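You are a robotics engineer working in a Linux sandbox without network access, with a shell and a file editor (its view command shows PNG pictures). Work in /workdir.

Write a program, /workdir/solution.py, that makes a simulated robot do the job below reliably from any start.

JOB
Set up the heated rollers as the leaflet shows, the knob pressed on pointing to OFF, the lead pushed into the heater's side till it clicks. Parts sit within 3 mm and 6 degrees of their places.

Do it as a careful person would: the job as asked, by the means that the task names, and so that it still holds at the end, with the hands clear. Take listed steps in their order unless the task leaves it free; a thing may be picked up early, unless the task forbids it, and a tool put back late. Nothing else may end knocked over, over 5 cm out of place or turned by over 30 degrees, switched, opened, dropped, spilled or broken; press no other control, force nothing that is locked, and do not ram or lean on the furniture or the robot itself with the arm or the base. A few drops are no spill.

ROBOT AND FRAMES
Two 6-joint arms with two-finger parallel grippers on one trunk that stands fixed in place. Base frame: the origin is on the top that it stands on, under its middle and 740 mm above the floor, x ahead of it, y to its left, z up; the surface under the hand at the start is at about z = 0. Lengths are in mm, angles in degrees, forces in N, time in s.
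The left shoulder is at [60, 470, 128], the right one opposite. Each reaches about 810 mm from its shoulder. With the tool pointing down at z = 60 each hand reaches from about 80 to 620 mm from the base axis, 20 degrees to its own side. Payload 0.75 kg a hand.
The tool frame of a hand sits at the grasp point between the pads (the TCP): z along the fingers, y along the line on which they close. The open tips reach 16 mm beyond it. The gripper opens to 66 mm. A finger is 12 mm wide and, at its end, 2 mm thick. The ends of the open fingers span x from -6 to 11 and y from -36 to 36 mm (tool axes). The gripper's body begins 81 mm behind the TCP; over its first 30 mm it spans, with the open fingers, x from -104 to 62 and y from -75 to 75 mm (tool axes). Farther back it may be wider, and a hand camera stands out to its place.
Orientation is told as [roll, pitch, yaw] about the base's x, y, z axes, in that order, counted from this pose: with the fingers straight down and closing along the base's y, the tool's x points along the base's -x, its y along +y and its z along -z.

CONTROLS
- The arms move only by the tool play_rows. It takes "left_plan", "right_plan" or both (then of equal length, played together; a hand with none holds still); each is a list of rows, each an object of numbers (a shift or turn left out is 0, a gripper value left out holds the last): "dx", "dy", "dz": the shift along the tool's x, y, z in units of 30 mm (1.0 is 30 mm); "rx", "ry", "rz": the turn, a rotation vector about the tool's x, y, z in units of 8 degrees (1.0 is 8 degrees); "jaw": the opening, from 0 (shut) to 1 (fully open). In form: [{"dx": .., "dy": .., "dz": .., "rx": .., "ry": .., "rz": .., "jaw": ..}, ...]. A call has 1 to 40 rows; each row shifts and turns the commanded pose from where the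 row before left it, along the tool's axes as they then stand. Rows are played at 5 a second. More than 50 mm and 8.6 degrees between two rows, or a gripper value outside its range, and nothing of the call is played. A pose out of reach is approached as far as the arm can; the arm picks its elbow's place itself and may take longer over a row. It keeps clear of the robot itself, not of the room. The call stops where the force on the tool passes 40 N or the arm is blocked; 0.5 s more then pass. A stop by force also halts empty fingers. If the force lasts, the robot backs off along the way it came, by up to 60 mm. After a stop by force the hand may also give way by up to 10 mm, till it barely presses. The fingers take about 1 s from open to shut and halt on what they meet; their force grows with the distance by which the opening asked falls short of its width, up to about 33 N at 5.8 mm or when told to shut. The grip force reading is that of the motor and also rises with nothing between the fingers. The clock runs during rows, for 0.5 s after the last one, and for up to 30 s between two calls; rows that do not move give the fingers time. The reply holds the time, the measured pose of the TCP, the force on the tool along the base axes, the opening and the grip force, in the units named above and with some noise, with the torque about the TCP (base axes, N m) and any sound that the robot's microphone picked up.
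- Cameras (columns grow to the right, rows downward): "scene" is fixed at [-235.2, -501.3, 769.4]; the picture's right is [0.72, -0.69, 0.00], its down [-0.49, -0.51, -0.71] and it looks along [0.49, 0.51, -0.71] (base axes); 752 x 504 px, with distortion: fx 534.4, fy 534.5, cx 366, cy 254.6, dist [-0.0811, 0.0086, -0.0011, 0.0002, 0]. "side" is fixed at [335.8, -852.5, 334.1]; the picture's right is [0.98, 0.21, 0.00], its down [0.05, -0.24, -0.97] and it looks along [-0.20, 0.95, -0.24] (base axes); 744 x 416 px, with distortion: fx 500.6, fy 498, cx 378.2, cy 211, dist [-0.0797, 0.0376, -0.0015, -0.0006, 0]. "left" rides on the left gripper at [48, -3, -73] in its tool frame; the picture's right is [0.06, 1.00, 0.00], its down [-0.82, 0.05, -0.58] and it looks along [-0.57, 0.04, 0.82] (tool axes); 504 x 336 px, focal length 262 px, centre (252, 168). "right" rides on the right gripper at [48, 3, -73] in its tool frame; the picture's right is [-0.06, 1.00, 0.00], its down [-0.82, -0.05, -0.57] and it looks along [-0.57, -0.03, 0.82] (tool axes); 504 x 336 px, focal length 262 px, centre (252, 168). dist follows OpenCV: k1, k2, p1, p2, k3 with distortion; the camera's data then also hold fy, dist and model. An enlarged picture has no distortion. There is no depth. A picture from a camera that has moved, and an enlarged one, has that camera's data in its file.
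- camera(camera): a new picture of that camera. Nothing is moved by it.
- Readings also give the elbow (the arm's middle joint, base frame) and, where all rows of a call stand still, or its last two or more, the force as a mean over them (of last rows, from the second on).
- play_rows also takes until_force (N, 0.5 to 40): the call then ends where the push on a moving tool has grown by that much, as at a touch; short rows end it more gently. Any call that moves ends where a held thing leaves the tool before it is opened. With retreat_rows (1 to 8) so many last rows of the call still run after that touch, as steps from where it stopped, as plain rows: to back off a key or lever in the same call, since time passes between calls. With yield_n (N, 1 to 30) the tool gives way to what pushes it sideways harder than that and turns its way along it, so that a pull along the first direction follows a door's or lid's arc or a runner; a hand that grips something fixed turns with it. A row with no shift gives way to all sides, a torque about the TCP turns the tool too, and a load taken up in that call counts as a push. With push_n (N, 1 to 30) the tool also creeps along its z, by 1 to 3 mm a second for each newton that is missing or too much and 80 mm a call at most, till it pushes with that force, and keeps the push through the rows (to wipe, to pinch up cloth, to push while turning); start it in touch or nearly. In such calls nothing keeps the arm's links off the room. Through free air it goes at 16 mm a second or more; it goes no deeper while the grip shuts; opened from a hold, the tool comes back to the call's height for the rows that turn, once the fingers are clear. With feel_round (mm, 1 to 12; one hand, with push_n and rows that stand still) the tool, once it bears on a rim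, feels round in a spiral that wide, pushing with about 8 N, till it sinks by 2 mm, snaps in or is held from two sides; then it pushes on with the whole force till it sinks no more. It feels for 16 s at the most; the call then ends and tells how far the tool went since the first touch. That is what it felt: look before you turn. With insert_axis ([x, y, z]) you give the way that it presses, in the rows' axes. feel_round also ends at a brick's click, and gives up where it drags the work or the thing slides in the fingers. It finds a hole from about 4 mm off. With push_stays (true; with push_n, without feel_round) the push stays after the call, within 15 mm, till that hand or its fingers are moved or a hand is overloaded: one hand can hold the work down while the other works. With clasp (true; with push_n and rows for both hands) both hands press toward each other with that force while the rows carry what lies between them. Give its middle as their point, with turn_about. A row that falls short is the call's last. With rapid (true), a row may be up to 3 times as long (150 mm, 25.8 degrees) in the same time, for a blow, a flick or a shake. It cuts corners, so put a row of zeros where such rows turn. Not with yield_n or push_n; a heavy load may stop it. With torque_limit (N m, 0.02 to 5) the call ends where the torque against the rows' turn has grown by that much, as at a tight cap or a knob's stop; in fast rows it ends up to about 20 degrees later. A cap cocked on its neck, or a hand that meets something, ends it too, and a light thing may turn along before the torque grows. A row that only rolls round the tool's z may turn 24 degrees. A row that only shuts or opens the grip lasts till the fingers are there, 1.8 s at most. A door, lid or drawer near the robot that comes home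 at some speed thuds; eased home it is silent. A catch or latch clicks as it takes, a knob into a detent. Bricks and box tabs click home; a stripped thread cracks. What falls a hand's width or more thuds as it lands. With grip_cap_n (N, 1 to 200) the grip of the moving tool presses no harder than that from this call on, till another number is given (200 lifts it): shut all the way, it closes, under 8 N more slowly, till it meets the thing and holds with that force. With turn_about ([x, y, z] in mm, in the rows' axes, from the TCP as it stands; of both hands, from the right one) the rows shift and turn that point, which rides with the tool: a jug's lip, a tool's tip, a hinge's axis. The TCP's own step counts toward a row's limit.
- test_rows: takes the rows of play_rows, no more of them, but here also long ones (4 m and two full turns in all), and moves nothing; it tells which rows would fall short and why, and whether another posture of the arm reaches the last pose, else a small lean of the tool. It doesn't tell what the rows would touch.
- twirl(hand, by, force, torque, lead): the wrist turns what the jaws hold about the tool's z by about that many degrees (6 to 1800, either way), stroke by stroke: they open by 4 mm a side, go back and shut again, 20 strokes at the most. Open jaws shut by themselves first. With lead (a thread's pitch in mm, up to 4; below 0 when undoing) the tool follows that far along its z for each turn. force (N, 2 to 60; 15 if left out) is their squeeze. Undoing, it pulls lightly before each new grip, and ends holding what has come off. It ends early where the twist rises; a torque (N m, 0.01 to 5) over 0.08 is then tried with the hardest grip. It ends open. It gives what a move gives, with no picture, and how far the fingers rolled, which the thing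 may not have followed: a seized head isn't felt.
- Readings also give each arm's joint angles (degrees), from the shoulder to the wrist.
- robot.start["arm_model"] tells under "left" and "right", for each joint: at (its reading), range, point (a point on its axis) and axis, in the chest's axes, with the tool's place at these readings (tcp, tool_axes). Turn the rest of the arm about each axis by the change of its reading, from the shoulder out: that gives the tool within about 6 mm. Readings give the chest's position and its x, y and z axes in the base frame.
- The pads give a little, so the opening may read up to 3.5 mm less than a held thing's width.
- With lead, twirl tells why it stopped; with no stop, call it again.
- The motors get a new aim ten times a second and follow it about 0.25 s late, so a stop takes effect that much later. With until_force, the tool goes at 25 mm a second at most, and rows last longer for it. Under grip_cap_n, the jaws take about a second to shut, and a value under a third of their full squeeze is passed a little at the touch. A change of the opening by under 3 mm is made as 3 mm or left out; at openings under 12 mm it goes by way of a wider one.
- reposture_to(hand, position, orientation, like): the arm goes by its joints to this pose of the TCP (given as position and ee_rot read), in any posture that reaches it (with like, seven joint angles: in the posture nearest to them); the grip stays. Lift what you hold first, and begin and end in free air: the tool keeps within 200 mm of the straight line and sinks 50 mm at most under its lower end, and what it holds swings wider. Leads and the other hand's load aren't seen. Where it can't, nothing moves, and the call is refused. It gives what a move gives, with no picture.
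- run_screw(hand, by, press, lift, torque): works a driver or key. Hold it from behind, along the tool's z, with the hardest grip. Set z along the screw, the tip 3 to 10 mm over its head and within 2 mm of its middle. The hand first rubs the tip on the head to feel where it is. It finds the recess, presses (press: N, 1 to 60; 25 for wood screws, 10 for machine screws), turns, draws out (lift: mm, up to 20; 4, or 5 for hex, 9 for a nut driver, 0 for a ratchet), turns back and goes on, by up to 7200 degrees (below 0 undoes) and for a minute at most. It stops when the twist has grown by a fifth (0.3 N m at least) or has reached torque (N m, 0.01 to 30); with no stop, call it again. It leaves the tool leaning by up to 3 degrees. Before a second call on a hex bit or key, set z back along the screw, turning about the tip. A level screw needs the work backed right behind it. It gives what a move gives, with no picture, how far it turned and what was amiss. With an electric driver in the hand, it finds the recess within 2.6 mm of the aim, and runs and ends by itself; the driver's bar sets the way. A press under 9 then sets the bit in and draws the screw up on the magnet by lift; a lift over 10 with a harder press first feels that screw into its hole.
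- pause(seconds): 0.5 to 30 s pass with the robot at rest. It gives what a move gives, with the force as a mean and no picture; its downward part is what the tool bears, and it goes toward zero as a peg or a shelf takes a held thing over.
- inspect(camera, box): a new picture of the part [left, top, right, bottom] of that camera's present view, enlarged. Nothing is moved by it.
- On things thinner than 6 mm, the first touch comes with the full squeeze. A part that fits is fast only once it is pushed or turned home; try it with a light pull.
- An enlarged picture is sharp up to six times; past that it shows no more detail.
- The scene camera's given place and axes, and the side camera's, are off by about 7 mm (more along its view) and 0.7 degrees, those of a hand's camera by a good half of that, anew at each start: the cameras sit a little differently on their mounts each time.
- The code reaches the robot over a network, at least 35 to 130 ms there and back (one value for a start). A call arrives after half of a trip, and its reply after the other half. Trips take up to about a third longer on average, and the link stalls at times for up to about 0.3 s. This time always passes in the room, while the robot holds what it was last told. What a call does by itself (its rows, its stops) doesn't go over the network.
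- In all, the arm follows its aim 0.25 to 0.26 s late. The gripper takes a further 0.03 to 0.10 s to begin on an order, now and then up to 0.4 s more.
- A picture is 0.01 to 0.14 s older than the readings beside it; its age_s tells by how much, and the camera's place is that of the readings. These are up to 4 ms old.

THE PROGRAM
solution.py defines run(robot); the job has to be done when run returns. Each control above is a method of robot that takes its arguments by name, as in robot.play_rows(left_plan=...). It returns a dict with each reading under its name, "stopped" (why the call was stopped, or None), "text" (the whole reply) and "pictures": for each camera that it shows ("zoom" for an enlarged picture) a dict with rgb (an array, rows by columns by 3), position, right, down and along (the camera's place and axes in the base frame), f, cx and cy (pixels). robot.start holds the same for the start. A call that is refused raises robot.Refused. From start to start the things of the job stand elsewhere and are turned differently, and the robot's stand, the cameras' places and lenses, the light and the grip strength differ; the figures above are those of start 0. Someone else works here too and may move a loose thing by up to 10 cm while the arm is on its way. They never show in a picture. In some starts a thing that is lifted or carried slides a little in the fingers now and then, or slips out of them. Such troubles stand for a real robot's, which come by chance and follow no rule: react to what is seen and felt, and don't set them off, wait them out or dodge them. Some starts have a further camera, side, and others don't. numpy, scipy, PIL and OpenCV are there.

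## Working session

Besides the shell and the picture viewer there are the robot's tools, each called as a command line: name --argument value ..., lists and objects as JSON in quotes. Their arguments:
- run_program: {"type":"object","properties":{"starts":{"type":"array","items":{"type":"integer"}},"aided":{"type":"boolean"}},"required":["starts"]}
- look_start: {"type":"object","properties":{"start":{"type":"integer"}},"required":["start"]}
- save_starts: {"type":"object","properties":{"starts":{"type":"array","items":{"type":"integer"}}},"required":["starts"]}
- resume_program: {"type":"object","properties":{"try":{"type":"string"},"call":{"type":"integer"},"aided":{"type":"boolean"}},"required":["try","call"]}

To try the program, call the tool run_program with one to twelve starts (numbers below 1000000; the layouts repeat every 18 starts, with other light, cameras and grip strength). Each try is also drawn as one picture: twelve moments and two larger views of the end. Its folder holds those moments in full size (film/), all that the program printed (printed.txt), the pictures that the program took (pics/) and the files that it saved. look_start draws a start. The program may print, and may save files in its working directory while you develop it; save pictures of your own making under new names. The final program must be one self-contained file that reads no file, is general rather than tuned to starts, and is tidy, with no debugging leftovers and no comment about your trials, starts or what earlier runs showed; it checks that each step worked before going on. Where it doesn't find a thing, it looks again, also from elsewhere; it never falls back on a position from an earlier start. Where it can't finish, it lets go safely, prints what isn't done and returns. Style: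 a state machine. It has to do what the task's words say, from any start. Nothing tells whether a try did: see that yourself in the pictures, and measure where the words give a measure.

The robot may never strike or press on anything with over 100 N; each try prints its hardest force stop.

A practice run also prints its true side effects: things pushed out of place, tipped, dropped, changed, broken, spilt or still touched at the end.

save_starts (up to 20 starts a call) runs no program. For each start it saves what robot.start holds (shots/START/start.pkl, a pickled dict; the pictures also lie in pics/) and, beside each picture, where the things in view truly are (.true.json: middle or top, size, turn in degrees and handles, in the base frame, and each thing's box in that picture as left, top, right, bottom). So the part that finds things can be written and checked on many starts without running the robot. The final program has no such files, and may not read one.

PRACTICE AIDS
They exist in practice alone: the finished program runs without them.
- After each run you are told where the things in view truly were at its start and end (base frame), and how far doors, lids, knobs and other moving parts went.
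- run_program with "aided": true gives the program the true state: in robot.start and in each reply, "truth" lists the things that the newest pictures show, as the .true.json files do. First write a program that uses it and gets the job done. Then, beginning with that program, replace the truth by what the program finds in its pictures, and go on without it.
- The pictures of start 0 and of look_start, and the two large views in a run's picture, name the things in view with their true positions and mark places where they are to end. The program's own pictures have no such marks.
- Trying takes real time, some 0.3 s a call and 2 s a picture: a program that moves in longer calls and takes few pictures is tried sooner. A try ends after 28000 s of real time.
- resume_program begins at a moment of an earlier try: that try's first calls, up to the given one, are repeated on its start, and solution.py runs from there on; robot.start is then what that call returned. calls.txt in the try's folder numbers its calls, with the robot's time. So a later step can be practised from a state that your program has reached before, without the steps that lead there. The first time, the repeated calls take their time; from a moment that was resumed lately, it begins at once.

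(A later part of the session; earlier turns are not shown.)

```bash
cd /workdir && cat runs/013_start4/log.txt | cut -c1-220 | head -120
```

```text
371 525 CHOOSE
371 525    cover [32.4 369.1 0.0] seat 0 left cost 0.5 tilt 8 q [-58.4 30.6 61.1 -0.1 81.6 17.7]
371 525 APPROACH
374 532     sight_heater sup 0.00 n 0 at tool [0.0 0.0 0.0 0.0 0.0 0.0]
374 532     sight_parts cover sup 0.97 seen 0.61 [0.4 5.0 -1.0 0.4 -0.2 0.4] T-me [1.4 -0.6 1.0] tilt 0 yaw -0
376 534     sight_heater sup 0.00 n 0 at tool [0.0 0.0 0.0 0.0 0.0 0.0]
376 534     sight_parts cover sup 0.98 seen 0.60 [-1.0 -0.2 -1.2 0.5 -0.2 -0.1] T-me [2.4 -0.4 1.2] tilt 0 yaw -0
376 534 GRIP
381 540       gap 26.9 32.9
382 542       mv to goal [1.3 374.1 -34.3] lag [-2.3 0.2 -2.6]
383 542     fit_held cover sup 0.89 seen 0.46 [-0.8 0.5 -0.7 0.2 -0.2 -0.1] T-me [3.3 -0.5 1.1] tilt 0 yaw -0
383 542     sight_heater sup 0.00 n 0 at tool [0.0 0.0 0.0 0.0 0.0 0.0]
383 542 CARRY
384 547       mv to goal [-3.2 -1.2 78.9] lag [-3.2 -1.2 -4.1]
385 547     fit_held cover sup 0.57 seen 0.46 [0.1 0.3 0.0 0.1 -0.1 -0.0] T-me [-0.8 0.1 -0.9] tilt 1 yaw 0
385 547     sight_heater sup 0.88 n 144 at tool [1.2 -0.3 0.2 -0.2 0.3 0.1]
385 547     sight_heater sup 0.90 n 156 at tool [-0.0 -0.1 -0.0 -0.0 0.0 0.0]
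386 549       mv to goal [0.3 1.0 81.2] lag [0.3 1.0 -1.8]
386 549 ALIGN
387 551       mv to goal [-0.2 -0.8 24.1] lag [-0.2 -0.8 0.1]
388 551     fit_held cover sup 0.73 seen 0.46 [0.1 -0.1 0.1 -0.0 -0.0 -0.0] T-me [0.0 -0.1 -0.2] tilt 0 yaw -0
388 551     sight_heater sup 0.77 n 130 at tool [-0.2 0.1 -0.2 -0.1 0.1 -0.0]
389 553       mv to goal [0.1 -0.7 15.0] lag [0.1 -0.7 -0.0]
390 554       mv to goal [1.0 -0.6 12.8] lag [1.0 -0.6 1.3]
391 555       mv to goal [1.6 -0.1 12.3] lag [1.6 -0.1 0.8]
392 556       mv to goal [-0.4 0.1 10.6] lag [-0.4 0.1 -0.9]
392 556 WIGGLE
393 557       push to goal [-0.9 -0.5 3.3] lag [-0.9 -0.5 0.8] rot [0.1 -0.0 -0.1] F [7.1 -10.8 0.4] 
394 559       push to goal [0.4 -0.3 1.4] lag [0.4 -0.3 2.0] rot [-0.0 -0.1 -0.1] F [6.2 -10.6 0.8] 
395 560       push to goal [0.5 -0.6 1.1] lag [0.5 -0.6 3.1] rot [-0.1 -0.1 -0.0] F [6.1 -10.6 -0.2] 
396 560     fit_held cover sup 0.75 seen 0.46 [0.0 -0.0 -0.0 0.0 -0.0 -0.0] T-me [-0.4 -0.5 -1.0] tilt 0 yaw 0
396 560     sight_heater sup 0.64 n 96 at tool [0.5 -0.1 -0.1 0.0 0.2 -0.0]
396 560 RELEASE
397 561       push to goal [0.0 -0.1 1.3] lag [-0.4 0.5 0.2] rot [0.1 0.1 0.1] F [1.9 -2.1 -3.5] 
400 566 CHECK
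401 566     sight_heater sup 0.00 n 0 at tool [0.0 0.0 0.0 0.0 0.0 0.0]
401 566     is_seated sup 0.73 n 24 at tool [0.6 0.6 -0.0 -0.0 0.0 -0.1]
401 566    RESULT cover 0 T-me [0.0 0.0 0.0] tilt 0 yaw 0
401 566 CHOOSE
401 566    lead [-127.6 -214.2 0.0] seat 0 right cost 6.3 tilt 22 q [63.3 7.1 123.4 20.3 29.1 -41.7]
401 566 APPROACH
405 576     sight_heater sup 0.98 n 43 at tool [-0.5 -0.2 -0.9 -0.1 0.1 -0.0]
405 576     sight_parts lead sup 1.00 seen 1.00 [-1.9 3.7 -0.0 -0.0 0.0 0.1] T-me [-0.2 0.6 0.0] tilt 90 yaw -0
407 579     sight_heater sup 0.96 n 54 at tool [-0.0 1.7 -1.6 -0.1 0.1 -0.1]
407 579     sight_heater sup 0.93 n 53 at tool [-0.1 0.0 -0.0 0.0 -0.0 -0.0]
407 579     sight_parts lead sup 0.93 seen 1.00 [0.4 1.5 -0.3 -0.1 0.0 -0.0] T-me [-0.6 -1.0 0.3] tilt 90 yaw -0
407 579 GRIP
412 585       gap 20.7 33.0
413 586       mv to goal [-33.7 -90.4 -5.2] lag [0.8 0.3 -0.3]
414 586     fit_held lead sup 0.89 seen 0.71 [-0.0 -0.2 -0.4 -0.0 -0.0 0.1] T-me [-0.3 -1.4 0.6] tilt 90 yaw 0
414 586     sight_heater sup 0.93 n 55 at tool [0.4 2.7 -0.3 -0.2 0.1 -0.1]
414 586     sight_heater sup 0.90 n 54 at tool [-0.0 0.2 -0.0 0.0 -0.0 -0.0]
414 586 CARRY
415 589       mv to goal [0.8 -51.3 1.2] lag [0.8 -1.3 1.2]
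416 589     fit_held lead sup 0.62 seen 0.71 [0.0 -0.0 -0.1 -0.0 -0.0 0.0] T-me [-0.1 -0.7 -0.1] tilt 90 yaw 0
416 589     sight_heater sup 0.82 n 61 at tool [-0.4 2.1 -0.8 -0.0 0.2 -0.1]
416 589     sight_heater sup 0.82 n 61 at tool [-0.1 0.0 -0.0 0.0 -0.0 -0.0]
416 589 ALIGN
417 591       mv to goal [-0.9 -27.9 -1.0] lag [-0.9 0.1 -1.0]
418 591     fit_held lead sup 0.71 seen 0.71 [-0.1 0.0 -0.2 -0.0 0.0 0.0] T-me [-0.3 -0.2 0.1] tilt 90 yaw 0
418 591     sight_heater sup 0.83 n 70 at tool [-0.2 1.9 -1.2 0.1 0.1 -0.1]
418 591     sight_heater sup 0.82 n 69 at tool [-0.0 -0.1 -0.0 0.0 -0.0 -0.0]
419 592       mv to goal [0.1 -19.0 -0.7] lag [0.1 -0.0 -0.7]
420 594       mv to goal [0.7 -15.9 -0.2] lag [0.7 -0.4 -0.2]
421 595       push to goal [0.9 -10.8 -0.1] lag [0.9 -3.8 -0.1] rot [-0.5 0.1 -0.0] F [-4.4 -13.8 5.7] 
421 595 PRESS
422 596       push to goal [0.1 -8.3 -0.1] lag [0.1 -0.6 -0.1] rot [-0.0 -0.1 0.3] F [-1.9 -8.7 1.2] [0.0 5.0 -0.0]
423 598       push to goal [0.2 -6.0 -0.0] lag [0.2 -0.7 -0.0] rot [0.1 -0.2 0.3] F [-3.0 -11.7 0.5] [0.0 10.0 -0.0]
424 600       push to goal [0.1 -5.1 -0.0] lag [0.1 -2.1 -0.0] rot [0.1 -0.1 0.3] F [-4.7 -16.5 1.7] [0.0 15.0 -0.0]
425 601       push to goal [0.4 -4.1 -0.1] lag [0.4 -2.0 -0.1] rot [-0.1 -0.0 0.2] F [-6.2 -21.7 2.6] [0.0 20.0 -0.0]
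426 603       HEARD ['heard: snap'] None
426 603       push to goal [0.4 -0.2 -0.1] lag [0.4 0.9 -0.1] rot [0.4 -0.3 0.2] F [-5.8 -20.2 1.0] [0.0 25.0 -0.0]
426 603 RELEASE
427 604       push to goal [0.3 -0.2 -0.1] lag [-0.1 -0.0 -0.0] rot [-0.0 -0.0 -0.1] F [-1.8 -4.1 0.7] 
430 608 CHECK
431 608     sight_heater sup 0.95 n 41 at tool [0.0 0.0 -0.7 0.1 0.0 -0.0]
431 608     sight_heater sup 0.95 n 41 at tool [0.1 -0.2 -0.0 0.0 -0.0 0.0]
431 608     is_seated sup 0.51 n 31 at tool [-0.0 0.2 -0.0 0.0 -0.0 0.3]
431 608    RESULT lead 0 T-me [-0.3 0.0 0.0] tilt 90 yaw 0
431 608 CHOOSE
431 608    lead [-94.7 -119.0 16.0] seat 0 right cost 6.3 tilt 22 q [63.4 7.4 123.2 20.4 29.1 -41.8]
431 608 FINISH
```

```bash
cd /workdir && cat src/a_base.py src/b_shapes.py src/c_view.py
```

```text
"""Sets up the heated roller set in the leaflet's order: pin cup, large, medium and small
rollers, knob, cover, lead.

The heater's known shape is the measuring rule: both arms are calibrated on it, and every part
is measured with the hand's camera before it is gripped, while it is held and after it is let
go. Poses are 4 x 4 matrices in the frame in which the heater is first found. Lengths are in
mm, angles in radians.
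"""
from collections import namedtuple
from dataclasses import dataclass
from itertools import permutations

import cv2
import numpy as np
from scipy.spatial.transform import Rotation

DEG = np.pi / 180
AHEAD, LEFT, UP = np.eye(3)


# ---------------------------------------------------------------- poses, singly or in arrays

def rot(vector):
    vector = np.array(vector, float)
    return Rotation.from_rotvec(vector.reshape(-1, 3)).as_matrix().reshape(vector.shape + (3,))


def pose(position=(0, 0, 0), axes=np.eye(3)):
    result = np.zeros(np.broadcast_shapes(np.shape(position)[:-1], np.shape(axes)[:-2]) + (4, 4))
    result[..., :3, :3], result[..., :3, 3], result[..., 3, 3] = axes, position, 1
    return result


def turn(axis, angle):
    return pose(axes=rot(np.multiply.outer(angle, axis)))


def flat(x, y, z=0.0, yaw=0.0):
    return pose((x, y, z)) @ turn(UP, yaw)


def twist(vector):
    return pose(vector[..., :3], rot(vector[..., 3:]))


def untwist(frame):
    angles = Rotation.from_matrix(frame[..., :3, :3].reshape(-1, 3, 3)).as_rotvec()
    return np.concatenate([frame[..., :3, 3], angles.reshape(frame.shape[:-2] + (3,))], -1)


def inverse(frame):
    return np.linalg.inv(frame)


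def apply(frame, points):
    return np.asarray(points, float) @ frame[..., :3, :3].swapaxes(-1, -2) + frame[..., None, :3, 3]


def shifted(frame, by):
    return pose(by) @ frame


def at_height(frame, z):
    return shifted(frame, np.multiply.outer(z - frame[..., 2, 3], UP))


def standing(frame, z=0.0):
    return flat(*frame[:2, 3], z, yaw_of(frame))


def yaw_of(frame):
    return np.arctan2(frame[..., 1, 0], frame[..., 0, 0])


def lean_of(frame):
    return np.arccos(np.clip(frame[..., 2, 2], -1, 1))


def wrap(angle, period=2 * np.pi):
    return (angle + period / 2) % period - period / 2


def length(vector):
    return np.linalg.norm(vector, axis=-1)


def leeway(mm, degrees):
    """How far a pose may be off, along and about its three axes."""
    return np.maximum(np.r_[np.ones(3) * mm, np.ones(3) * degrees * DEG], 1e-5)


def pointing(yaw, tilt):
    """A tool with its fingers down and closing level, the tips leaning toward the heading yaw."""
    return turn(UP, yaw) @ turn(LEFT, np.pi - tilt)


# ---------------------------------------------------------------- shapes of the things

PINK, PURPLE, TEAL, YELLOW, MAUVE, TINT, DARK, LIGHT = range(8)

# A convex shape, as its corner points, whose inside stands out in one colour channel. A model is
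# a list of shapes, each hiding those after it. Shapes of one channel merge into one outline, and
# a shape without a channel only hides.
Shape = namedtuple("Shape", "points channel")


def lathe(profile, centre=(0, 0), sides=48):
    angle = np.arange(sides) * 2 * np.pi / sides
    return np.concatenate([np.c_[centre[0] + r * np.cos(angle), centre[1] + r * np.sin(angle),
                                 np.full(sides, z)] for r, z in profile])


def block(low, high, rounding=0.0):
    low, high = np.array(low, float) + rounding, np.array(high, float) - rounding
    corners = np.array(list(np.ndindex(2, 2, 2)))
    bulge = rounding * corners[1:] / length(corners[1:])[:, None]
    return np.unique(np.concatenate([np.where(c, high, low) + (2 * c - 1) * bulge for c in corners]), axis=0)


# The heater's frame: origin under its middle, x toward the large posts.
BODY_HALF, BODY_TOP, TRAY_TOP, POST_TOP = (130, 102), 44, 52, 92
TRAY = (28, 0)
SPINDLE = (-107, -50)
INLET = (-94.7, -102, 24)
POSTS = {PINK: [(86, 58), (86, 0), (86, -58)], PURPLE: [(28, 58), (28, -58)],
         TEAL: [(-30, 58), (-30, 0), (-30, -58)]}
DISC_RADIUS = {PINK: 22.2, PURPLE: 18.6, TEAL: 15.6}
POST_RADIUS = {PINK: 11.2, PURPLE: 8.7, TEAL: 6.2}


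def heater_model():
    posts = [(colour, POST_RADIUS[colour], place) for colour in POSTS for place in POSTS[colour]]
    tray = [(TRAY[0] + sx * a, sy * b, 50.7) for sx in (-1, 1) for sy in (-1, 1)
            for a, b in ((89.7, 83), (83, 89.7))]
    return ([Shape(lathe([(r - 3.05, POST_TOP)], place, 24), LIGHT) for _, r, place in posts]
            + [Shape(lathe([(r + 1.5, TRAY_TOP), (r + 1.5, POST_TOP)], place, 12), None) for _, r, place in posts]
            + [Shape(lathe([(25, TRAY_TOP), (25, 66)], TRAY, 12), None)]
            + [Shape(lathe([(DISC_RADIUS[colour], TRAY_TOP + 0.2)], place), colour) for colour, _, place in posts]
            + [Shape(np.array(tray), DARK)])


HEATER = heater_model()
BODY = block((-130, -102, 0), (130, 102, BODY_TOP))


@dataclass(eq=False)
class Kind:
    """A sort of part. Its frame lies under its middle, x along the knob's line or the lead's nose."""

    name: str
    colour: int
    radius: float
    height: float
    width: float
    grip_height: float
    period: float  # the turn after which it looks the same; 0 if it is round
    spot: tuple  # from above, at this height, a disc of this radius differs from this ring
    model: list


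def roller(name, colour, r):
    return Kind(name, colour, r, 62, 2 * r, 45, 0, (62, 3, 6, r - 2), [
        Shape(lathe([(4, 62)], sides=24), LIGHT),
        Shape(lathe([(r, 56.7), (r, 60.7), (r - 1.3, 62)]), colour),
        Shape(lathe([(r - 1, 4), (r - 1, 56.7)]), colour),
        Shape(lathe([(r, 0), (r, 4)]), colour)])


LARGE = roller("large roller", PINK, 19)
MEDIUM = roller("medium roller", PURPLE, 15.4)
SMALL = roller("small roller", TEAL, 12.4)
CUP = Kind("pin cup", YELLOW, 18, 50, 36, 35, 0, (50, 13, 15, 18), [
    Shape(lathe([(15, 50)]), DARK),
    Shape(lathe([(18, 0), (18, 50)]), YELLOW)])
KNOB = Kind("knob", MAUVE, 15, 18, 30, 11, 2 * np.pi, (16, 13, 19, 24), [
    Shape(block((2, -1.6, 18.3), (13.6, 1.6, 18.3)), LIGHT),
    Shape(lathe([(14.8, 1), (14.8, 16.6), (13.4, 18)]), MAUVE)])
COVER = Kind("cover", MAUVE, 94, 106, 28, 93, np.pi / 2, (100, 11, 17, 22), [
    Shape(lathe([(13.8, 81), (13.8, 103.7), (11.7, 106)]), MAUVE),
    Shape(block((-94, -94, 0), (94, 94, 81.5), 3), TINT)])
LEAD = Kind("lead", DARK, 28, 16, 22, 10.5, 2 * np.pi, (12, 13, 26, 32), [
    Shape(block((-16.4, -10.7, 0), (17, 10.7, 16), 2.6), DARK),
    Shape(block((15, -7.25, 4.6), (29, 7.25, 11.4), 0.7), DARK),
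    Shape(lathe([(3, -29), (3, -34)], (8, 0), 8)[:, ::-1], None),
    Shape(lathe([(3.85, -15), (3.85, -28.6)], (8, 0), 16)[:, ::-1], DARK)])
ROLLERS = [LARGE, MEDIUM, SMALL]
KINDS = [CUP, *ROLLERS, KNOB, COVER, LEAD]

# Where the parts end in the heater's frame, and from how far out they slide into these seats.
SEATS = {CUP: [flat(*TRAY, TRAY_TOP)], KNOB: [flat(*SPINDLE, BODY_TOP)], COVER: [flat(*TRAY, BODY_TOP)],
         LEAD: [flat(*np.subtract(INLET, (0, 17, 8)), np.pi / 2)],
         **{kind: [flat(*place, TRAY_TOP) for place in POSTS[kind.colour]] for kind in ROLLERS}}
ENTRY = {CUP: 14 * UP, KNOB: 10 * UP, COVER: 8 * UP, LEAD: -12 * AHEAD, **{kind: 40 * UP for kind in ROLLERS}}

# The cover mirrors and shifts what is under it, so then the heater is told by its knob and inlet.
COVERED_HEATER = [Shape(apply(SEATS[KNOB][0], KNOB.model[1].points), MAUVE),
                  Shape(block((-130, -101, BODY_TOP), (130, 102, BODY_TOP)), None),
                  Shape(block((-8.3, 0, -4.8), (8.3, 0, 4.8)) + INLET, DARK)]


# ---------------------------------------------------------------- measuring in pictures

# support: the share of the visible outline that was found; seen: the visible share of it.
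Fit = namedtuple("Fit", "frame information support seen count")


def channels(rgb):
    """Colour measures, scaled so that a step of 0.25 in any of them is a clear edge."""
    r, g, b = np.moveaxis(rgb, -1, 0)
    total = r + g + b + 30
    light, mauve = np.log(total), ((r + b) / 2 - g) / total
    return np.stack([4 * (r - g) / total, 5 * (b - g) / total, 4 * (g - r) / total,
                     4 * ((r + g) / 2 - b) / total, 12 * mauve - 0.3 * light,
                     25 * mauve - light, -light, 1.5 * np.log(rgb.min(-1) + 10)], -1)


class View:
    """A picture with its camera's pose and a mask of the pixels that are known to be hidden."""

    def __init__(self, picture, frame, balance):
        self.image = cv2.GaussianBlur(picture["rgb"].astype(np.float32), (0, 0), 0.6) * balance
        self.focal = picture["f"]
        self.centre = np.array([picture["cx"], picture["cy"]]) - 0.5
        self.frame = frame
        self.hidden = np.ones(self.image.shape[:2], np.uint8)
        self.hidden[3:-3, 3:-3] = 0

    def project(self, points):
        local = apply(inverse(self.frame), points)
        return local[..., :2] / np.maximum(local[..., 2:], 8) * self.focal + self.centre

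    def sample(self, pixels):
        return cv2.remap(self.image, pixels.astype(np.float32), None, cv2.INTER_LINEAR,
                         borderMode=cv2.BORDER_REPLICATE)

    def mask(self, bodies):
        """The hidden pixels if these convex bodies stand in the way as well."""
        hidden = self.hidden.copy()
        for points in bodies:
            paint(hidden, self.project(points))
        return hidden


def paint(mask, pixels):
    cv2.fillConvexPoly(mask, cv2.convexHull(np.round(pixels).astype(np.int32)), 1)


def is_clear(mask, pixels):
    index = np.clip(np.round(pixels).astype(int), 0, np.array(mask.shape[::-1]) - 1)
    return mask[index[..., 1], index[..., 0]] == 0


def outline(view, model, frame, hidden):
    """Points on the model's visible edges, their outward normals in the picture, their channels,
    and the share of the edges that nothing but the model itself hides."""
    corners = [view.project(apply(frame, shape.points)) for shape in model]
    alike = {channel: np.zeros_like(hidden) for channel in {shape.channel for shape in model}}
    for shape, pixels in zip(model, corners):
        paint(alike[shape.channel], pixels)
    nearer, rows = np.zeros_like(hidden), []
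    for shape, pixels in zip(model, corners):
        if shape.channel is not None:
            ring = cv2.convexHull(pixels.astype(np.float32), returnPoints=False).ravel()
            ring = np.r_[ring, ring[0]]
            sides = np.diff(pixels[ring], axis=0)
            along = np.r_[0, np.cumsum(length(sides))]
            count = int(np.clip(along[-1] / 3, 20, 400))
            place = np.interp((np.arange(count) + 0.5) / count * along[-1], along, np.arange(len(ring)))
            side = np.minimum(place.astype(int), len(sides) - 1)
            first, last = shape.points[ring[side]], shape.points[ring[side + 1]]
            points = first + (place - side)[:, None] * (last - first)
            normals = sides[side, ::-1] * (1, -1) / (length(sides[side])[:, None] + 1e-9)
            on_edge = view.project(apply(frame, points))
            free = is_clear(nearer, on_edge) & is_clear(alike[shape.channel], on_edge + 2 * normals)
            rows.append(np.c_[points, normals, np.full(count, shape.channel)][free])
        paint(nearer, pixels)
    rows = np.concatenate(rows)
    free = is_clear(hidden, view.project(apply(frame, rows[:, :3])))
    return rows[free, :3], rows[free, 3:5], rows[free, 5].astype(int), free.sum() / max(len(free), 1)


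def find_edges(view, pixels, normals, channel, reach):
    """The strongest fall of each channel along each normal, and whether it is a clear edge."""
    half = 4
    offsets = np.arange(-2 * reach - half, 2 * reach + half + 1) / 2
    colours = view.sample(pixels[:, None] + offsets[:, None] * normals[:, None])
    row = np.arange(len(pixels))
    level = channels(colours)[row, :, channel]
    fall = (level[:, :-2 * half] - level[:, 2 * half:]
            + level[:, 2:2 - 2 * half] - level[:, 2 * half - 2:-2]) / 2
    best = np.argmax(fall * (1 - 0.4 * (offsets[half:-half] / reach) ** 2), 1)
    across = colours[row[:, None], best[:, None] + np.arange(2 * half + 1)]
    across = across - across[:, -1:]
    inside = (across * across[:, :1]).sum(-1) / ((across[:, :1] ** 2).sum(-1) + 1e-6)
    shift = offsets[best] + (np.clip(inside, 0, 1).sum(1) - 0.5) / 2
    return pixels + shift[:, None] * normals, fall[row, best] > 0.2


def fit(view, model, frame, spread, reaches=(6, 4, 2, 2), pivot=None, screens=()):
    """Moves a model onto its edges in the view, by about spread along and about pivot's axes.

    A seventh value lets the whole outline swell or shrink a little, as gloss and shade make it.
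    """
    pivot = frame if pivot is None else pivot
    rest, hidden = inverse(pivot) @ frame, view.mask(screens)
    change, prior = np.zeros(7), np.r_[spread, 0.3] ** -2.0
    nudges = np.r_[np.zeros((1, 6)), np.eye(6) * 1e-4]
    for reach in reaches:
        now = pivot @ twist(change[:6]) @ rest
        points, normals, channel, seen = outline(view, model, now, hidden)
        if len(points) < 8:
            return Fit(frame, np.zeros((6, 6)), 0.0, 0.0, 0)
        edges, clear = find_edges(view, view.project(apply(now, points)), normals, channel, reach)
        clear &= is_clear(hidden, edges)
        for _ in range(4):
            trials = view.project(apply(pivot @ twist(change[:6] + nudges) @ rest, points))
            miss = ((trials - edges) * normals).sum(-1)
            slope, miss = np.r_[(miss[1:] - miss[0]) / 1e-4, np.ones((1, len(points)))], miss[0] + change[6]
            weighted = slope * clear / (1 + (miss / (0.4 * reach)) ** 2) ** 2
            information = weighted @ slope.T
            change -= np.linalg.solve(information + np.diag(prior), weighted @ miss + change * prior)
    found = clear & (abs(miss) < 1)
    swell = information[6, :6]
    return Fit(pivot @ twist(change[:6]) @ rest,
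               information[:6, :6] - np.outer(swell, swell) / (information[6, 6] + prior[6]),
               found.mean(), seen, int(found.sum()))


def support_of(found):
    return found.support
```

```bash
cd /workdir && cat src/d_arm.py src/e_find.py
```

```text
# ---------------------------------------------------------------- the arm's geometry

UPPER_ARM, FOREARM, HAND = (59.55, 0, 300), 300, 199.75
JOINT_AXES = np.array([UP, LEFT, LEFT, UP, LEFT, UP])
JOINT_STEPS = pose([(0, 0, 0), (0, 0, 0), UPPER_ARM, (0, 0, 0), (0, 0, FOREARM), (0, 0, HAND)])
# Weights in N that hang on the joints: the link, the weight and its place on that link.
WEIGHTS = [(1, 7.8, (30, 0, 150)), (2, 3.4, (0, 0, 100)), (3, 3.9, (0, 0, 250)),
           (4, 1.2, (0, 0, 45)), (5, 7.4, (-10, 0, -90))]
SOFTNESS = np.array([0.25, 0.145, 0.125, 0.35, 0.4, 0.5]) * DEG  # for each N m
OPEN = 66
PAD = np.array([3.5, 0, 9])  # the middle of the fingertips' pads in the tool's frame


def links(joints):
    """The frame of each link from the shoulder; the last one is the tool's."""
    frames = [np.eye(4)]
    for index in range(6):
        frames.append(frames[-1] @ JOINT_STEPS[index] @ turn(JOINT_AXES[index], joints[..., index]))
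    return frames[1:]


def forward(joints):
    return links(joints)[-1]


def backward(tool):
    """The joint angles, elbow up, for a tool pose from the shoulder; stretched if out of reach."""
    wrist = tool[..., :3, 3] - HAND * tool[..., :3, 2]
    upper, kink = length(UPPER_ARM), np.arctan2(UPPER_ARM[0], UPPER_ARM[2])
    span = np.clip(length(wrist), 50, upper + FOREARM - 1e-3)
    swing = np.arctan2(wrist[..., 1], wrist[..., 0])
    elbow = np.arccos((span ** 2 - upper ** 2 - FOREARM ** 2) / (2 * upper * FOREARM)) + kink
    shoulder = (np.arctan2(length(wrist[..., :2]), wrist[..., 2]) - kink
                - np.arccos((upper ** 2 + span ** 2 - FOREARM ** 2) / (2 * upper * span)))
    hand = turn(LEFT, -shoulder - elbow) @ turn(UP, -swing) @ tool
    return np.stack([swing, shoulder, elbow, np.arctan2(hand[..., 1, 2], hand[..., 0, 2]),
                     lean_of(hand), np.arctan2(hand[..., 2, 1], -hand[..., 2, 0])], -1)


def gravity_torques(joints):
    frames, torques = links(joints), np.zeros(joints.shape)
    for link, weight, place in WEIGHTS:
        centre = apply(frames[link], [place])[..., 0, :]
        for index in range(1, min(link, 4) + 1):
            moment = np.cross(centre - frames[index][..., :3, 3], -weight * UP) / 1000
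            torques[..., index] += (moment * (frames[index][..., :3, :3] @ JOINT_AXES[index])).sum(-1)
    return torques


def trailing(joints, way):
    """How far the soft joints stay behind their aim when they last moved the given way."""
    torques = gravity_torques(joints)
    friction = np.array([0.14, 0.05, 0.35, 0.1, 0.13, 0.12]) + abs(torques) * (0, 0.1, 0, 0, 0, 0)
    return way * friction * DEG - torques * SOFTNESS


def pressing(joints, force):
    """How far beyond their angles the joints must aim for the pads to press with this force."""
    frames = np.array(links(joints))
    levers = apply(frames[-1], [PAD]) - frames[:, :3, 3]
    return SOFTNESS * np.einsum("ji,jik,jk->j", np.cross(levers, force) / 1000, frames[:, :3, :3], JOINT_AXES)


def fingers(gap):
    wedge = np.array([(-1, 0, 15.5), (8.9, 0, 15.5), (8.9, 1.9, 15.5),
                      (-20.8, 5.5, -40), (-20.8, 25.6, -40), (20.2, 25.6, -40)])
    return [(wedge + LEFT * gap / 2) * (1, side, 1) for side in (-1, 1)]


def finger_screens(gap):
    """What the fingers and their carriages hide from the hand's camera, with a margin."""
    margin = block([-0.7] * 3, [0.7] * 3)
    carriage = block((-27, 5.5 + gap / 2, -62), (24, 80 + gap / 2, -38))
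    return ([(wedge[:, None] + margin).reshape(-1, 3) for wedge in fingers(gap)]
            + [carriage * (1, side, 1) for side in (-1, 1)])


class Calibration:
    """Where the tool truly is for given joint readings, learnt from pictures of the heater.

    Its values are the shoulder's place, the joints' offsets, their give under load, and a
    shift and turn of the tool.
    """

    SPREAD = np.r_[2000, 2000, 4, np.array([90, 2.5, 2.5, 2.5, 2.5, 2.5]) * DEG,
                   np.array([1e-3, 0.2, 0.4, 0.7, 0.7, 1e-3]) * DEG, leeway((1, 1, 3), 0.4)]

    def __init__(self, shoulder):
        self.nominal = np.r_[shoulder, np.zeros(18)]
        self.values = self.nominal.copy()
        self.sightings = []

    def tool(self, joints, values=None):
        values = self.values if values is None else values
        true = joints + values[..., 3:9] + values[..., 9:15] * gravity_torques(joints)
        return shifted(forward(true) @ twist(values[..., 15:]), values[..., :3])

    def joints(self, tool):
        true = backward(turn(UP, -self.values[3]) @ shifted(tool, -self.values[:3])
                        @ inverse(twist(self.values[15:])))
        true[..., 1:] -= self.values[4:9]
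        joints = true
        for _ in range(2):
            joints = true - self.values[9:15] * gravity_torques(joints)
        return joints

    def learn(self, joints, tool, information):
        """Adds a sighting of the tool and fits anew, trusting those most that are like this one."""
        self.sightings.append((joints, inverse(tool), np.linalg.inv(information + np.diag(leeway(200, 60) ** -2))))
        postures, undo, scatter = map(np.array, zip(*self.sightings))
        unlike = 1 + 4 * np.minimum(length((postures - joints) * (1, 1, 1, 1, 1, 0.5)), 1)
        weights = np.linalg.inv(scatter + np.diag(leeway(0.15, 0.04) ** 2) * unlike[:, None, None] ** 2)
        nudges = np.r_[np.zeros((1, 21)), np.eye(21) * 1e-4][:, None]
        for _ in range(12):
            miss = untwist(undo @ self.tool(postures, self.values + nudges))
            slope, miss = (miss[1:] - miss[0]) / 1e-4, miss[0]
            odd = np.einsum("vi,vij,vj->v", miss, weights, miss)
            weighted = np.einsum("pvi,vij,v->pvj", slope, weights, 1 / (1 + odd / (30 + 3 * np.median(odd))))
            step = np.linalg.solve(
                np.einsum("pvi,qvi->pq", weighted, slope) + np.diag(self.SPREAD ** -2),
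                np.einsum("pvi,vi->p", weighted, miss) + (self.values - self.nominal) / self.SPREAD ** 2)
            self.values -= step
            if abs(step).max() < 0.01:
                break


# ---------------------------------------------------------------- moving an arm

FINGERS_DOWN = np.diag([-1.0, 1, -1])
READ_JOINTS = [0, 1, 3, 4, 5, 6]


class Setback(Exception):
    """A step did not work out; the job looks again and retries."""


class Arm:
    """One arm with its camera. It aims beyond each wanted pose by what the joints will trail."""

    def __init__(self, robot, name):
        self.robot, self.name = robot, name
        self.side = 1 if name == "left" else -1
        self.signs = np.array([-self.side, 1, 1, -self.side, 1, -self.side])
        self.shoulder = np.add(robot.start["chest position"], robot.start["arm_model"][name]["point"][1])
        self.calibration = Calibration(self.shoulder)
        self.aim = None
        self.way, self.bias = np.zeros(6), np.zeros(6)
        self.balance = np.ones(3, np.float32)
        self.heard = ""
        self.read(robot.start)
        picture = robot.start["pictures"][name]
        axes = Rotation.from_matrix(np.c_[picture["right"], picture["down"], picture["along"]]).as_matrix()
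        self.mount = inverse(forward(self.joints)) @ pose(picture["position"] - self.shoulder, axes)

    def read(self, reply):
        axes = Rotation.from_euler("xyz", reply[self.name + "_ee_rot"], degrees=True).as_matrix()
        self.joints = backward(pose(reply[self.name + "_position"] - self.shoulder, axes @ FINGERS_DOWN))
        self.gap = reply[self.name + "_finger_gap"]

    @property
    def tool(self):
        return self.calibration.tool(self.joints)

    def picture(self):
        return self.robot.camera(camera=self.name)["pictures"][self.name]

    def view(self, picture=None, joints=None):
        tool = self.tool if joints is None else self.calibration.tool(joints)
        view = View(picture or self.picture(), tool @ self.mount, self.balance)
        view.hidden = view.mask(apply(tool, points) for points in finger_screens(self.gap))
        return view

    def adjust_camera(self, pictures):
        """Measures the camera's colour cast, and how it sits from the outline of the open fingers."""
        colours = np.concatenate([picture["rgb"][:100:4, ::4].reshape(-1, 3) for picture in pictures]) + 1.0
        colours = colours[colours.max(1) < 250]
        self.balance = np.median(colours.mean(1)[:, None] / colours, 0).clip(0.85, 1.18).astype(np.float32)
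        model, fits = [Shape(wedge, DARK) for wedge in fingers(self.gap)], []
        for picture in pictures:
            view = View(picture, self.mount, self.balance)
            view.hidden[270:] = view.hidden[:, :70] = view.hidden[:, -70:] = 1
            for start in block((-2, -2.5, 0), (2, 2.5, 0)):
                guess = self.mount @ pose(start) @ inverse(self.mount)
                fits.append(fit(view, model, guess, leeway(5, 0.3), (16, 10, 6, 4, 2, 2), self.mount))
        best = max(fits, key=support_of)
        if best.support > 0.6:
            self.mount = inverse(best.frame) @ self.mount

    def learn(self, joints, view, found, heater):
        """Improves the calibration with a fit, about the camera, of the heater at a known pose."""
        axes, place = self.mount[:3, :3].T, self.mount[:3, 3]
        to_camera = np.block([[axes, axes @ np.cross(place, np.eye(3))], [np.zeros((3, 3)), axes]])
        self.calibration.learn(joints, heater @ inverse(found.frame) @ view.frame @ inverse(self.mount),
                               to_camera.T @ found.information @ to_camera)
        view.frame = self.calibration.tool(joints) @ self.mount

    def anchor(self):
        """Sets the aim to a known pose, so that later rows can be reckoned from it."""
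        self.way[:] = self.bias[:] = 0
        joints = self.joints + trailing(self.joints, self.way)
        self.aim = forward(joints)
        angles = Rotation.from_matrix(self.aim[:3, :3] @ FINGERS_DOWN).as_euler("xyz", degrees=True)
        try:
            self.read(self.robot.reposture_to(
                hand=self.name, position=(self.aim[:3, 3] + self.shoulder).tolist(),
                orientation=angles.tolist(), like=np.insert(joints * self.signs / DEG, 2, 0).tolist()))
        except self.robot.Refused:
            pass

    def play(self, rows, **options):
        for first in range(0, len(rows), 40):
            reply = self.robot.play_rows(**{self.name + "_plan": rows[first:first + 40]}, **options)
            self.read(reply)
            self.heard += reply["text"]
            if reply["stopped"]:
                self.way[:] = self.bias[:] = 0
                self.aim = forward(self.joints + trailing(self.joints, self.way))
                raise Setback(f"the {self.name} arm was stopped: {reply['stopped']}")

    def follow(self, path, free=True, force=np.zeros(3)):
        """Plays a row for each set of joint angles. In free air, what is missed corrects the aim."""
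        rows, last = [], self.joints
        force = force @ rot(UP * self.calibration.values[3])
        for joints in path:
            moving = abs(joints - last) > 0.04 * DEG
            self.way = np.where(moving, np.sign(joints - last), self.way)
            last = np.where(moving, joints, last)
            aim = forward(joints + trailing(joints, self.way) + self.bias + pressing(joints, force))
            step = untwist(inverse(self.aim) @ aim)
            count = int(max(length(step[:3]) / 48, length(step[3:]) / (8.4 * DEG))) + 1
            for share in np.arange(count) / count:
                row = np.r_[step[:3] @ rot(step[3:] * share) / 30, step[3:] / (8 * DEG)] / count
                rows.append(dict(zip(("dx", "dy", "dz", "rx", "ry", "rz"), row.tolist())))
            self.aim = aim
        self.play(rows + [{"dx": 0.0}])
        if free:
            self.bias = np.clip(self.bias + 0.45 * (path[-1] - self.joints), -1.5 * DEG, 1.5 * DEG)

    def jaws(self, gap, **options):
        self.play([{"jaw": float(np.clip(gap / OPEN, 0, 1))}], **options)

    def line(self, start, end, pace):
        """Joint angles along a straight way, about pace mm a row and easing in and out."""
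        shift = end[:3, 3] - start[:3, 3]
        angles = untwist(inverse(start) @ end)[3:]
        shares = eased(max(length(shift), 200 * length(angles)) / pace)[:, None]
        return self.calibration.joints(pose(start[:3, 3] + shares * shift, start[:3, :3] @ rot(shares * angles)))

    def move(self, target, pace=15, free=True):
        self.follow(self.line(self.tool, target, pace), free)

    def travel(self, target, height, pace=28):
        """Rises to the height, swings round at no less than that and comes down to the target."""
        start = self.tool
        above, over = (at_height(frame, max(height, frame[2, 3])) for frame in (start, target))
        first, last = self.calibration.joints(np.array([above, over]))
        swing = self.calibration.tool(np.linspace(first, last, 21))
        steps = untwist(inverse(swing[:-1]) @ swing[1:])
        shares = eased(20 * max(length(steps[:, :3]).max(), 260 * length(steps[:, 3:]).max()) / pace)
        swing = at_height(self.calibration.tool(first + shares[:, None] * (last - first)),
                          above[2, 3] + shares * (over[2, 3] - above[2, 3]))
        self.follow(np.r_[self.line(start, above, 0.7 * pace), self.calibration.joints(swing),
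                          self.line(over, target, 0.6 * pace)])

    def settle(self, target, point, tolerance):
        """Corrects in small steps till a point that rides on the tool is within the tolerance."""
        for _ in range(5):
            miss = (apply(target, [point]) - apply(self.tool, [point]))[0]
            if length(miss / tolerance) < 1:
                break
            self.move(target, 3)

    def posture(self, swing, radius, height, yaw, tilt):
        """A tool pose told from the shoulder, in degrees toward the middle of the table."""
        nominal = (turn(UP, -self.side * swing * DEG) @ pose((radius, 0, height - self.shoulder[2]))
                   @ pointing(-self.side * yaw * DEG, tilt * DEG))
        return self.calibration.tool(backward(nominal))


def eased(rows):
    """Shares of a way for at least so many rows, the first and last ones shorter."""
    time = np.linspace(0, 1, int(rows) + 2)[1:]
    return time - 0.5 * np.sin(2 * np.pi * time) / (2 * np.pi)


# ---------------------------------------------------------------- finding things in a view

ON_TABLE = leeway((10, 10, 0.5), (0.3, 0.3, 20))
# Ways in which a part may have slid between the pads, along and about the tool's axes.
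SLIDES = np.array([(x, 0, z, 0, pitch * DEG, 0) for x in (-4, 0, 4) for z in (-3, 2, 7) for pitch in (-12, 0, 12)])


def ground(view, height, step, extent=480):
    """The view as seen from above on a level plane: its points, channels and visible cells."""
    ticks = np.arange(-extent, extent, step)
    points = np.stack(np.meshgrid(ticks + view.frame[0, 3], ticks + view.frame[1, 3], height), -1)[:, :, 0]
    pixels = view.project(points)
    return points, channels(view.sample(pixels)), is_clear(view.hidden, pixels)


def has_colour(levels, colour):
    pink, purple, teal, yellow = np.moveaxis(levels[..., :4], -1, 0)
    if colour == PINK:
        return (pink > 0.35) & (pink > purple) & (purple > 0)
    if colour == PURPLE:
        return (purple > 0.45) & (purple > pink) & (pink > 0)
    if colour == TEAL:
        return (teal > 0.3) & (abs(purple) < 0.4)
    return (yellow > 0.6) & (pink < 0.65)


def ring_mean(image, inner, outer):
    """The mean of the image over a ring round each cell; the radii are in cells."""
    ticks = np.arange(-int(outer), int(outer) + 1)
    radius = np.hypot(*np.meshgrid(ticks, ticks))
    kernel = ((radius >= inner) & (radius <= outer)).astype(np.float32)
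    return cv2.filter2D(image.astype(np.float32), -1, kernel / kernel.sum())


def find_heater(view, screens=()):
    """The heater's pose as fitted in a view whose own pose is only roughly known, or None."""
    step, half = 4, 24
    points, levels, clear = ground(view, TRAY_TOP, step)
    discs = np.dstack([ring_mean(has_colour(levels, colour) & clear, 0, DISC_RADIUS[colour] / step)
                       for colour in POSTS])
    guesses = []
    for yaw in np.arange(0, 360, 6) * DEG:
        pattern = np.zeros((2 * half + 1, 2 * half + 1, 3), np.float32)
        for colour, places in POSTS.items():
            cells = np.round(np.subtract(places, TRAY) @ rot(UP * yaw)[:2, :2].T / step).astype(int) + half
            pattern[cells[:, 1], cells[:, 0], colour] = 1
        _, score, _, (column, row) = cv2.minMaxLoc(cv2.matchTemplate(discs, pattern, cv2.TM_CCORR))
        guesses.append((score, flat(*points[row + half, column + half, :2], 0, yaw) @ inverse(flat(*TRAY))))
    guesses.sort(key=lambda guess: -guess[0])
    for score, frame in guesses[:3]:
        if score > 2:
            found = fit(view, HEATER, frame, leeway(30, 6), (8, 6, 4, 3, 2, 2), view.frame, screens)
            if found.support > 0.65 and found.count > 160:
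                return found
    return None


def spots(view, kind, floor=0.0):
    """Places where a part of this kind may stand, the likeliest first."""
    step = 2
    height, disc, inner, outer = kind.spot
    points, levels, clear = ground(view, floor + height, step, 400)

    def within(image):
        return ring_mean(image, 0, disc / step)

    def around(image):
        return ring_mean(image, inner / step, outer / step)

    if kind is LEAD:
        grey = (abs(levels[..., :4]).max(-1) < 0.2) & clear
        score = (within(levels[..., DARK]) - around(levels[..., DARK])) * (within(grey) > 0.9)
    elif kind is CUP:
        score = (within(levels[..., DARK]) - around(levels[..., DARK])) * (around(has_colour(levels, YELLOW)) > 0.6)
    elif kind.colour == MAUVE:
        mauve = np.clip(np.minimum(levels[..., PINK], levels[..., PURPLE]), 0, 0.2) * clear
        mauve *= levels[..., :2].max(-1) < 0.65
        score = 5 * (within(mauve) - around(mauve))
    else:
        coloured = has_colour(levels, kind.colour) & clear
        score = (around(coloured) - within(coloured)) * (around(coloured) > 0.6)
    peaks = (score > 0.25) & (score == cv2.dilate(score, np.ones((15, 15))))
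    return points[peaks][np.argsort(-score[peaks])[:5], :2]


def fit_standing(view, kind, place, floor=0.0):
    """The best fit of an upright part near a place, whichever way it is turned."""
    yaws = np.arange(0, kind.period or 0.01, (8 if kind is COVER else 20) * DEG)
    rough = [fit(view, kind.model, flat(*place, floor, yaw), ON_TABLE, (8 if kind is COVER else 5, 3, 2)) for yaw in yaws]
    best = max(rough, key=support_of).frame
    return fit(view, kind.model, flat(*best[:2, 3], floor, yaw_of(best)), ON_TABLE, (3, 2, 2))


def fit_held(view, kind, tool, held):
    """The fit of a gripped part: where it was in the fingers, unless it has clearly slid."""
    pad, rest = tool @ pose(PAD), pose(-PAD) @ held
    still = fit(view, kind.model, pad @ rest, leeway(0.35, 0.2), (4, 2, 2), pad)
    if still.support > 0.8:
        return still
    slid = max((fit(view, kind.model, pad @ slide @ rest, leeway((2, 0.5, 2), (1, 4, 1)), (8, 5, 3, 2, 2), pad)
                for slide in twist(SLIDES)), key=support_of)
    return slid if slid.support > still.support + 0.2 else still


def squeezed(kind, held):
    """A part's pose in the tool's frame once the pads have centred it and turned it to lie flat."""
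    across = held[1, :3] * ((0, 1, 0) if kind is LEAD else (1, 1, 0))
    turned = pose(PAD, rot(np.cross(held[:3, :3] @ across / length(across), LEFT))) @ pose(-PAD) @ held
    return shifted(turned, -turned[1, 3] * LEFT)


def is_seated(view, kind, goal, screens):
    """Whether the part's uppermost shape is seen where its seat puts it."""
    found = fit(view, kind.model[:1], goal, leeway((3, 3, 0.3), (0, 0, 5)), (8, 5, 3, 2, 2), None, screens)
    miss = inverse(goal) @ found.frame
    return found.support > 0.45 and length(miss[:3, 3]) < 3.2 and (kind is not KNOB or abs(yaw_of(miss)) < 5.5 * DEG)


def is_convincing(kind, found):
    if kind is COVER:
        return found.support > 0.55 and found.seen > 0.25 and found.count > 50
    return found.support > 0.72 and found.seen > 0.6 and found.count > 20
```

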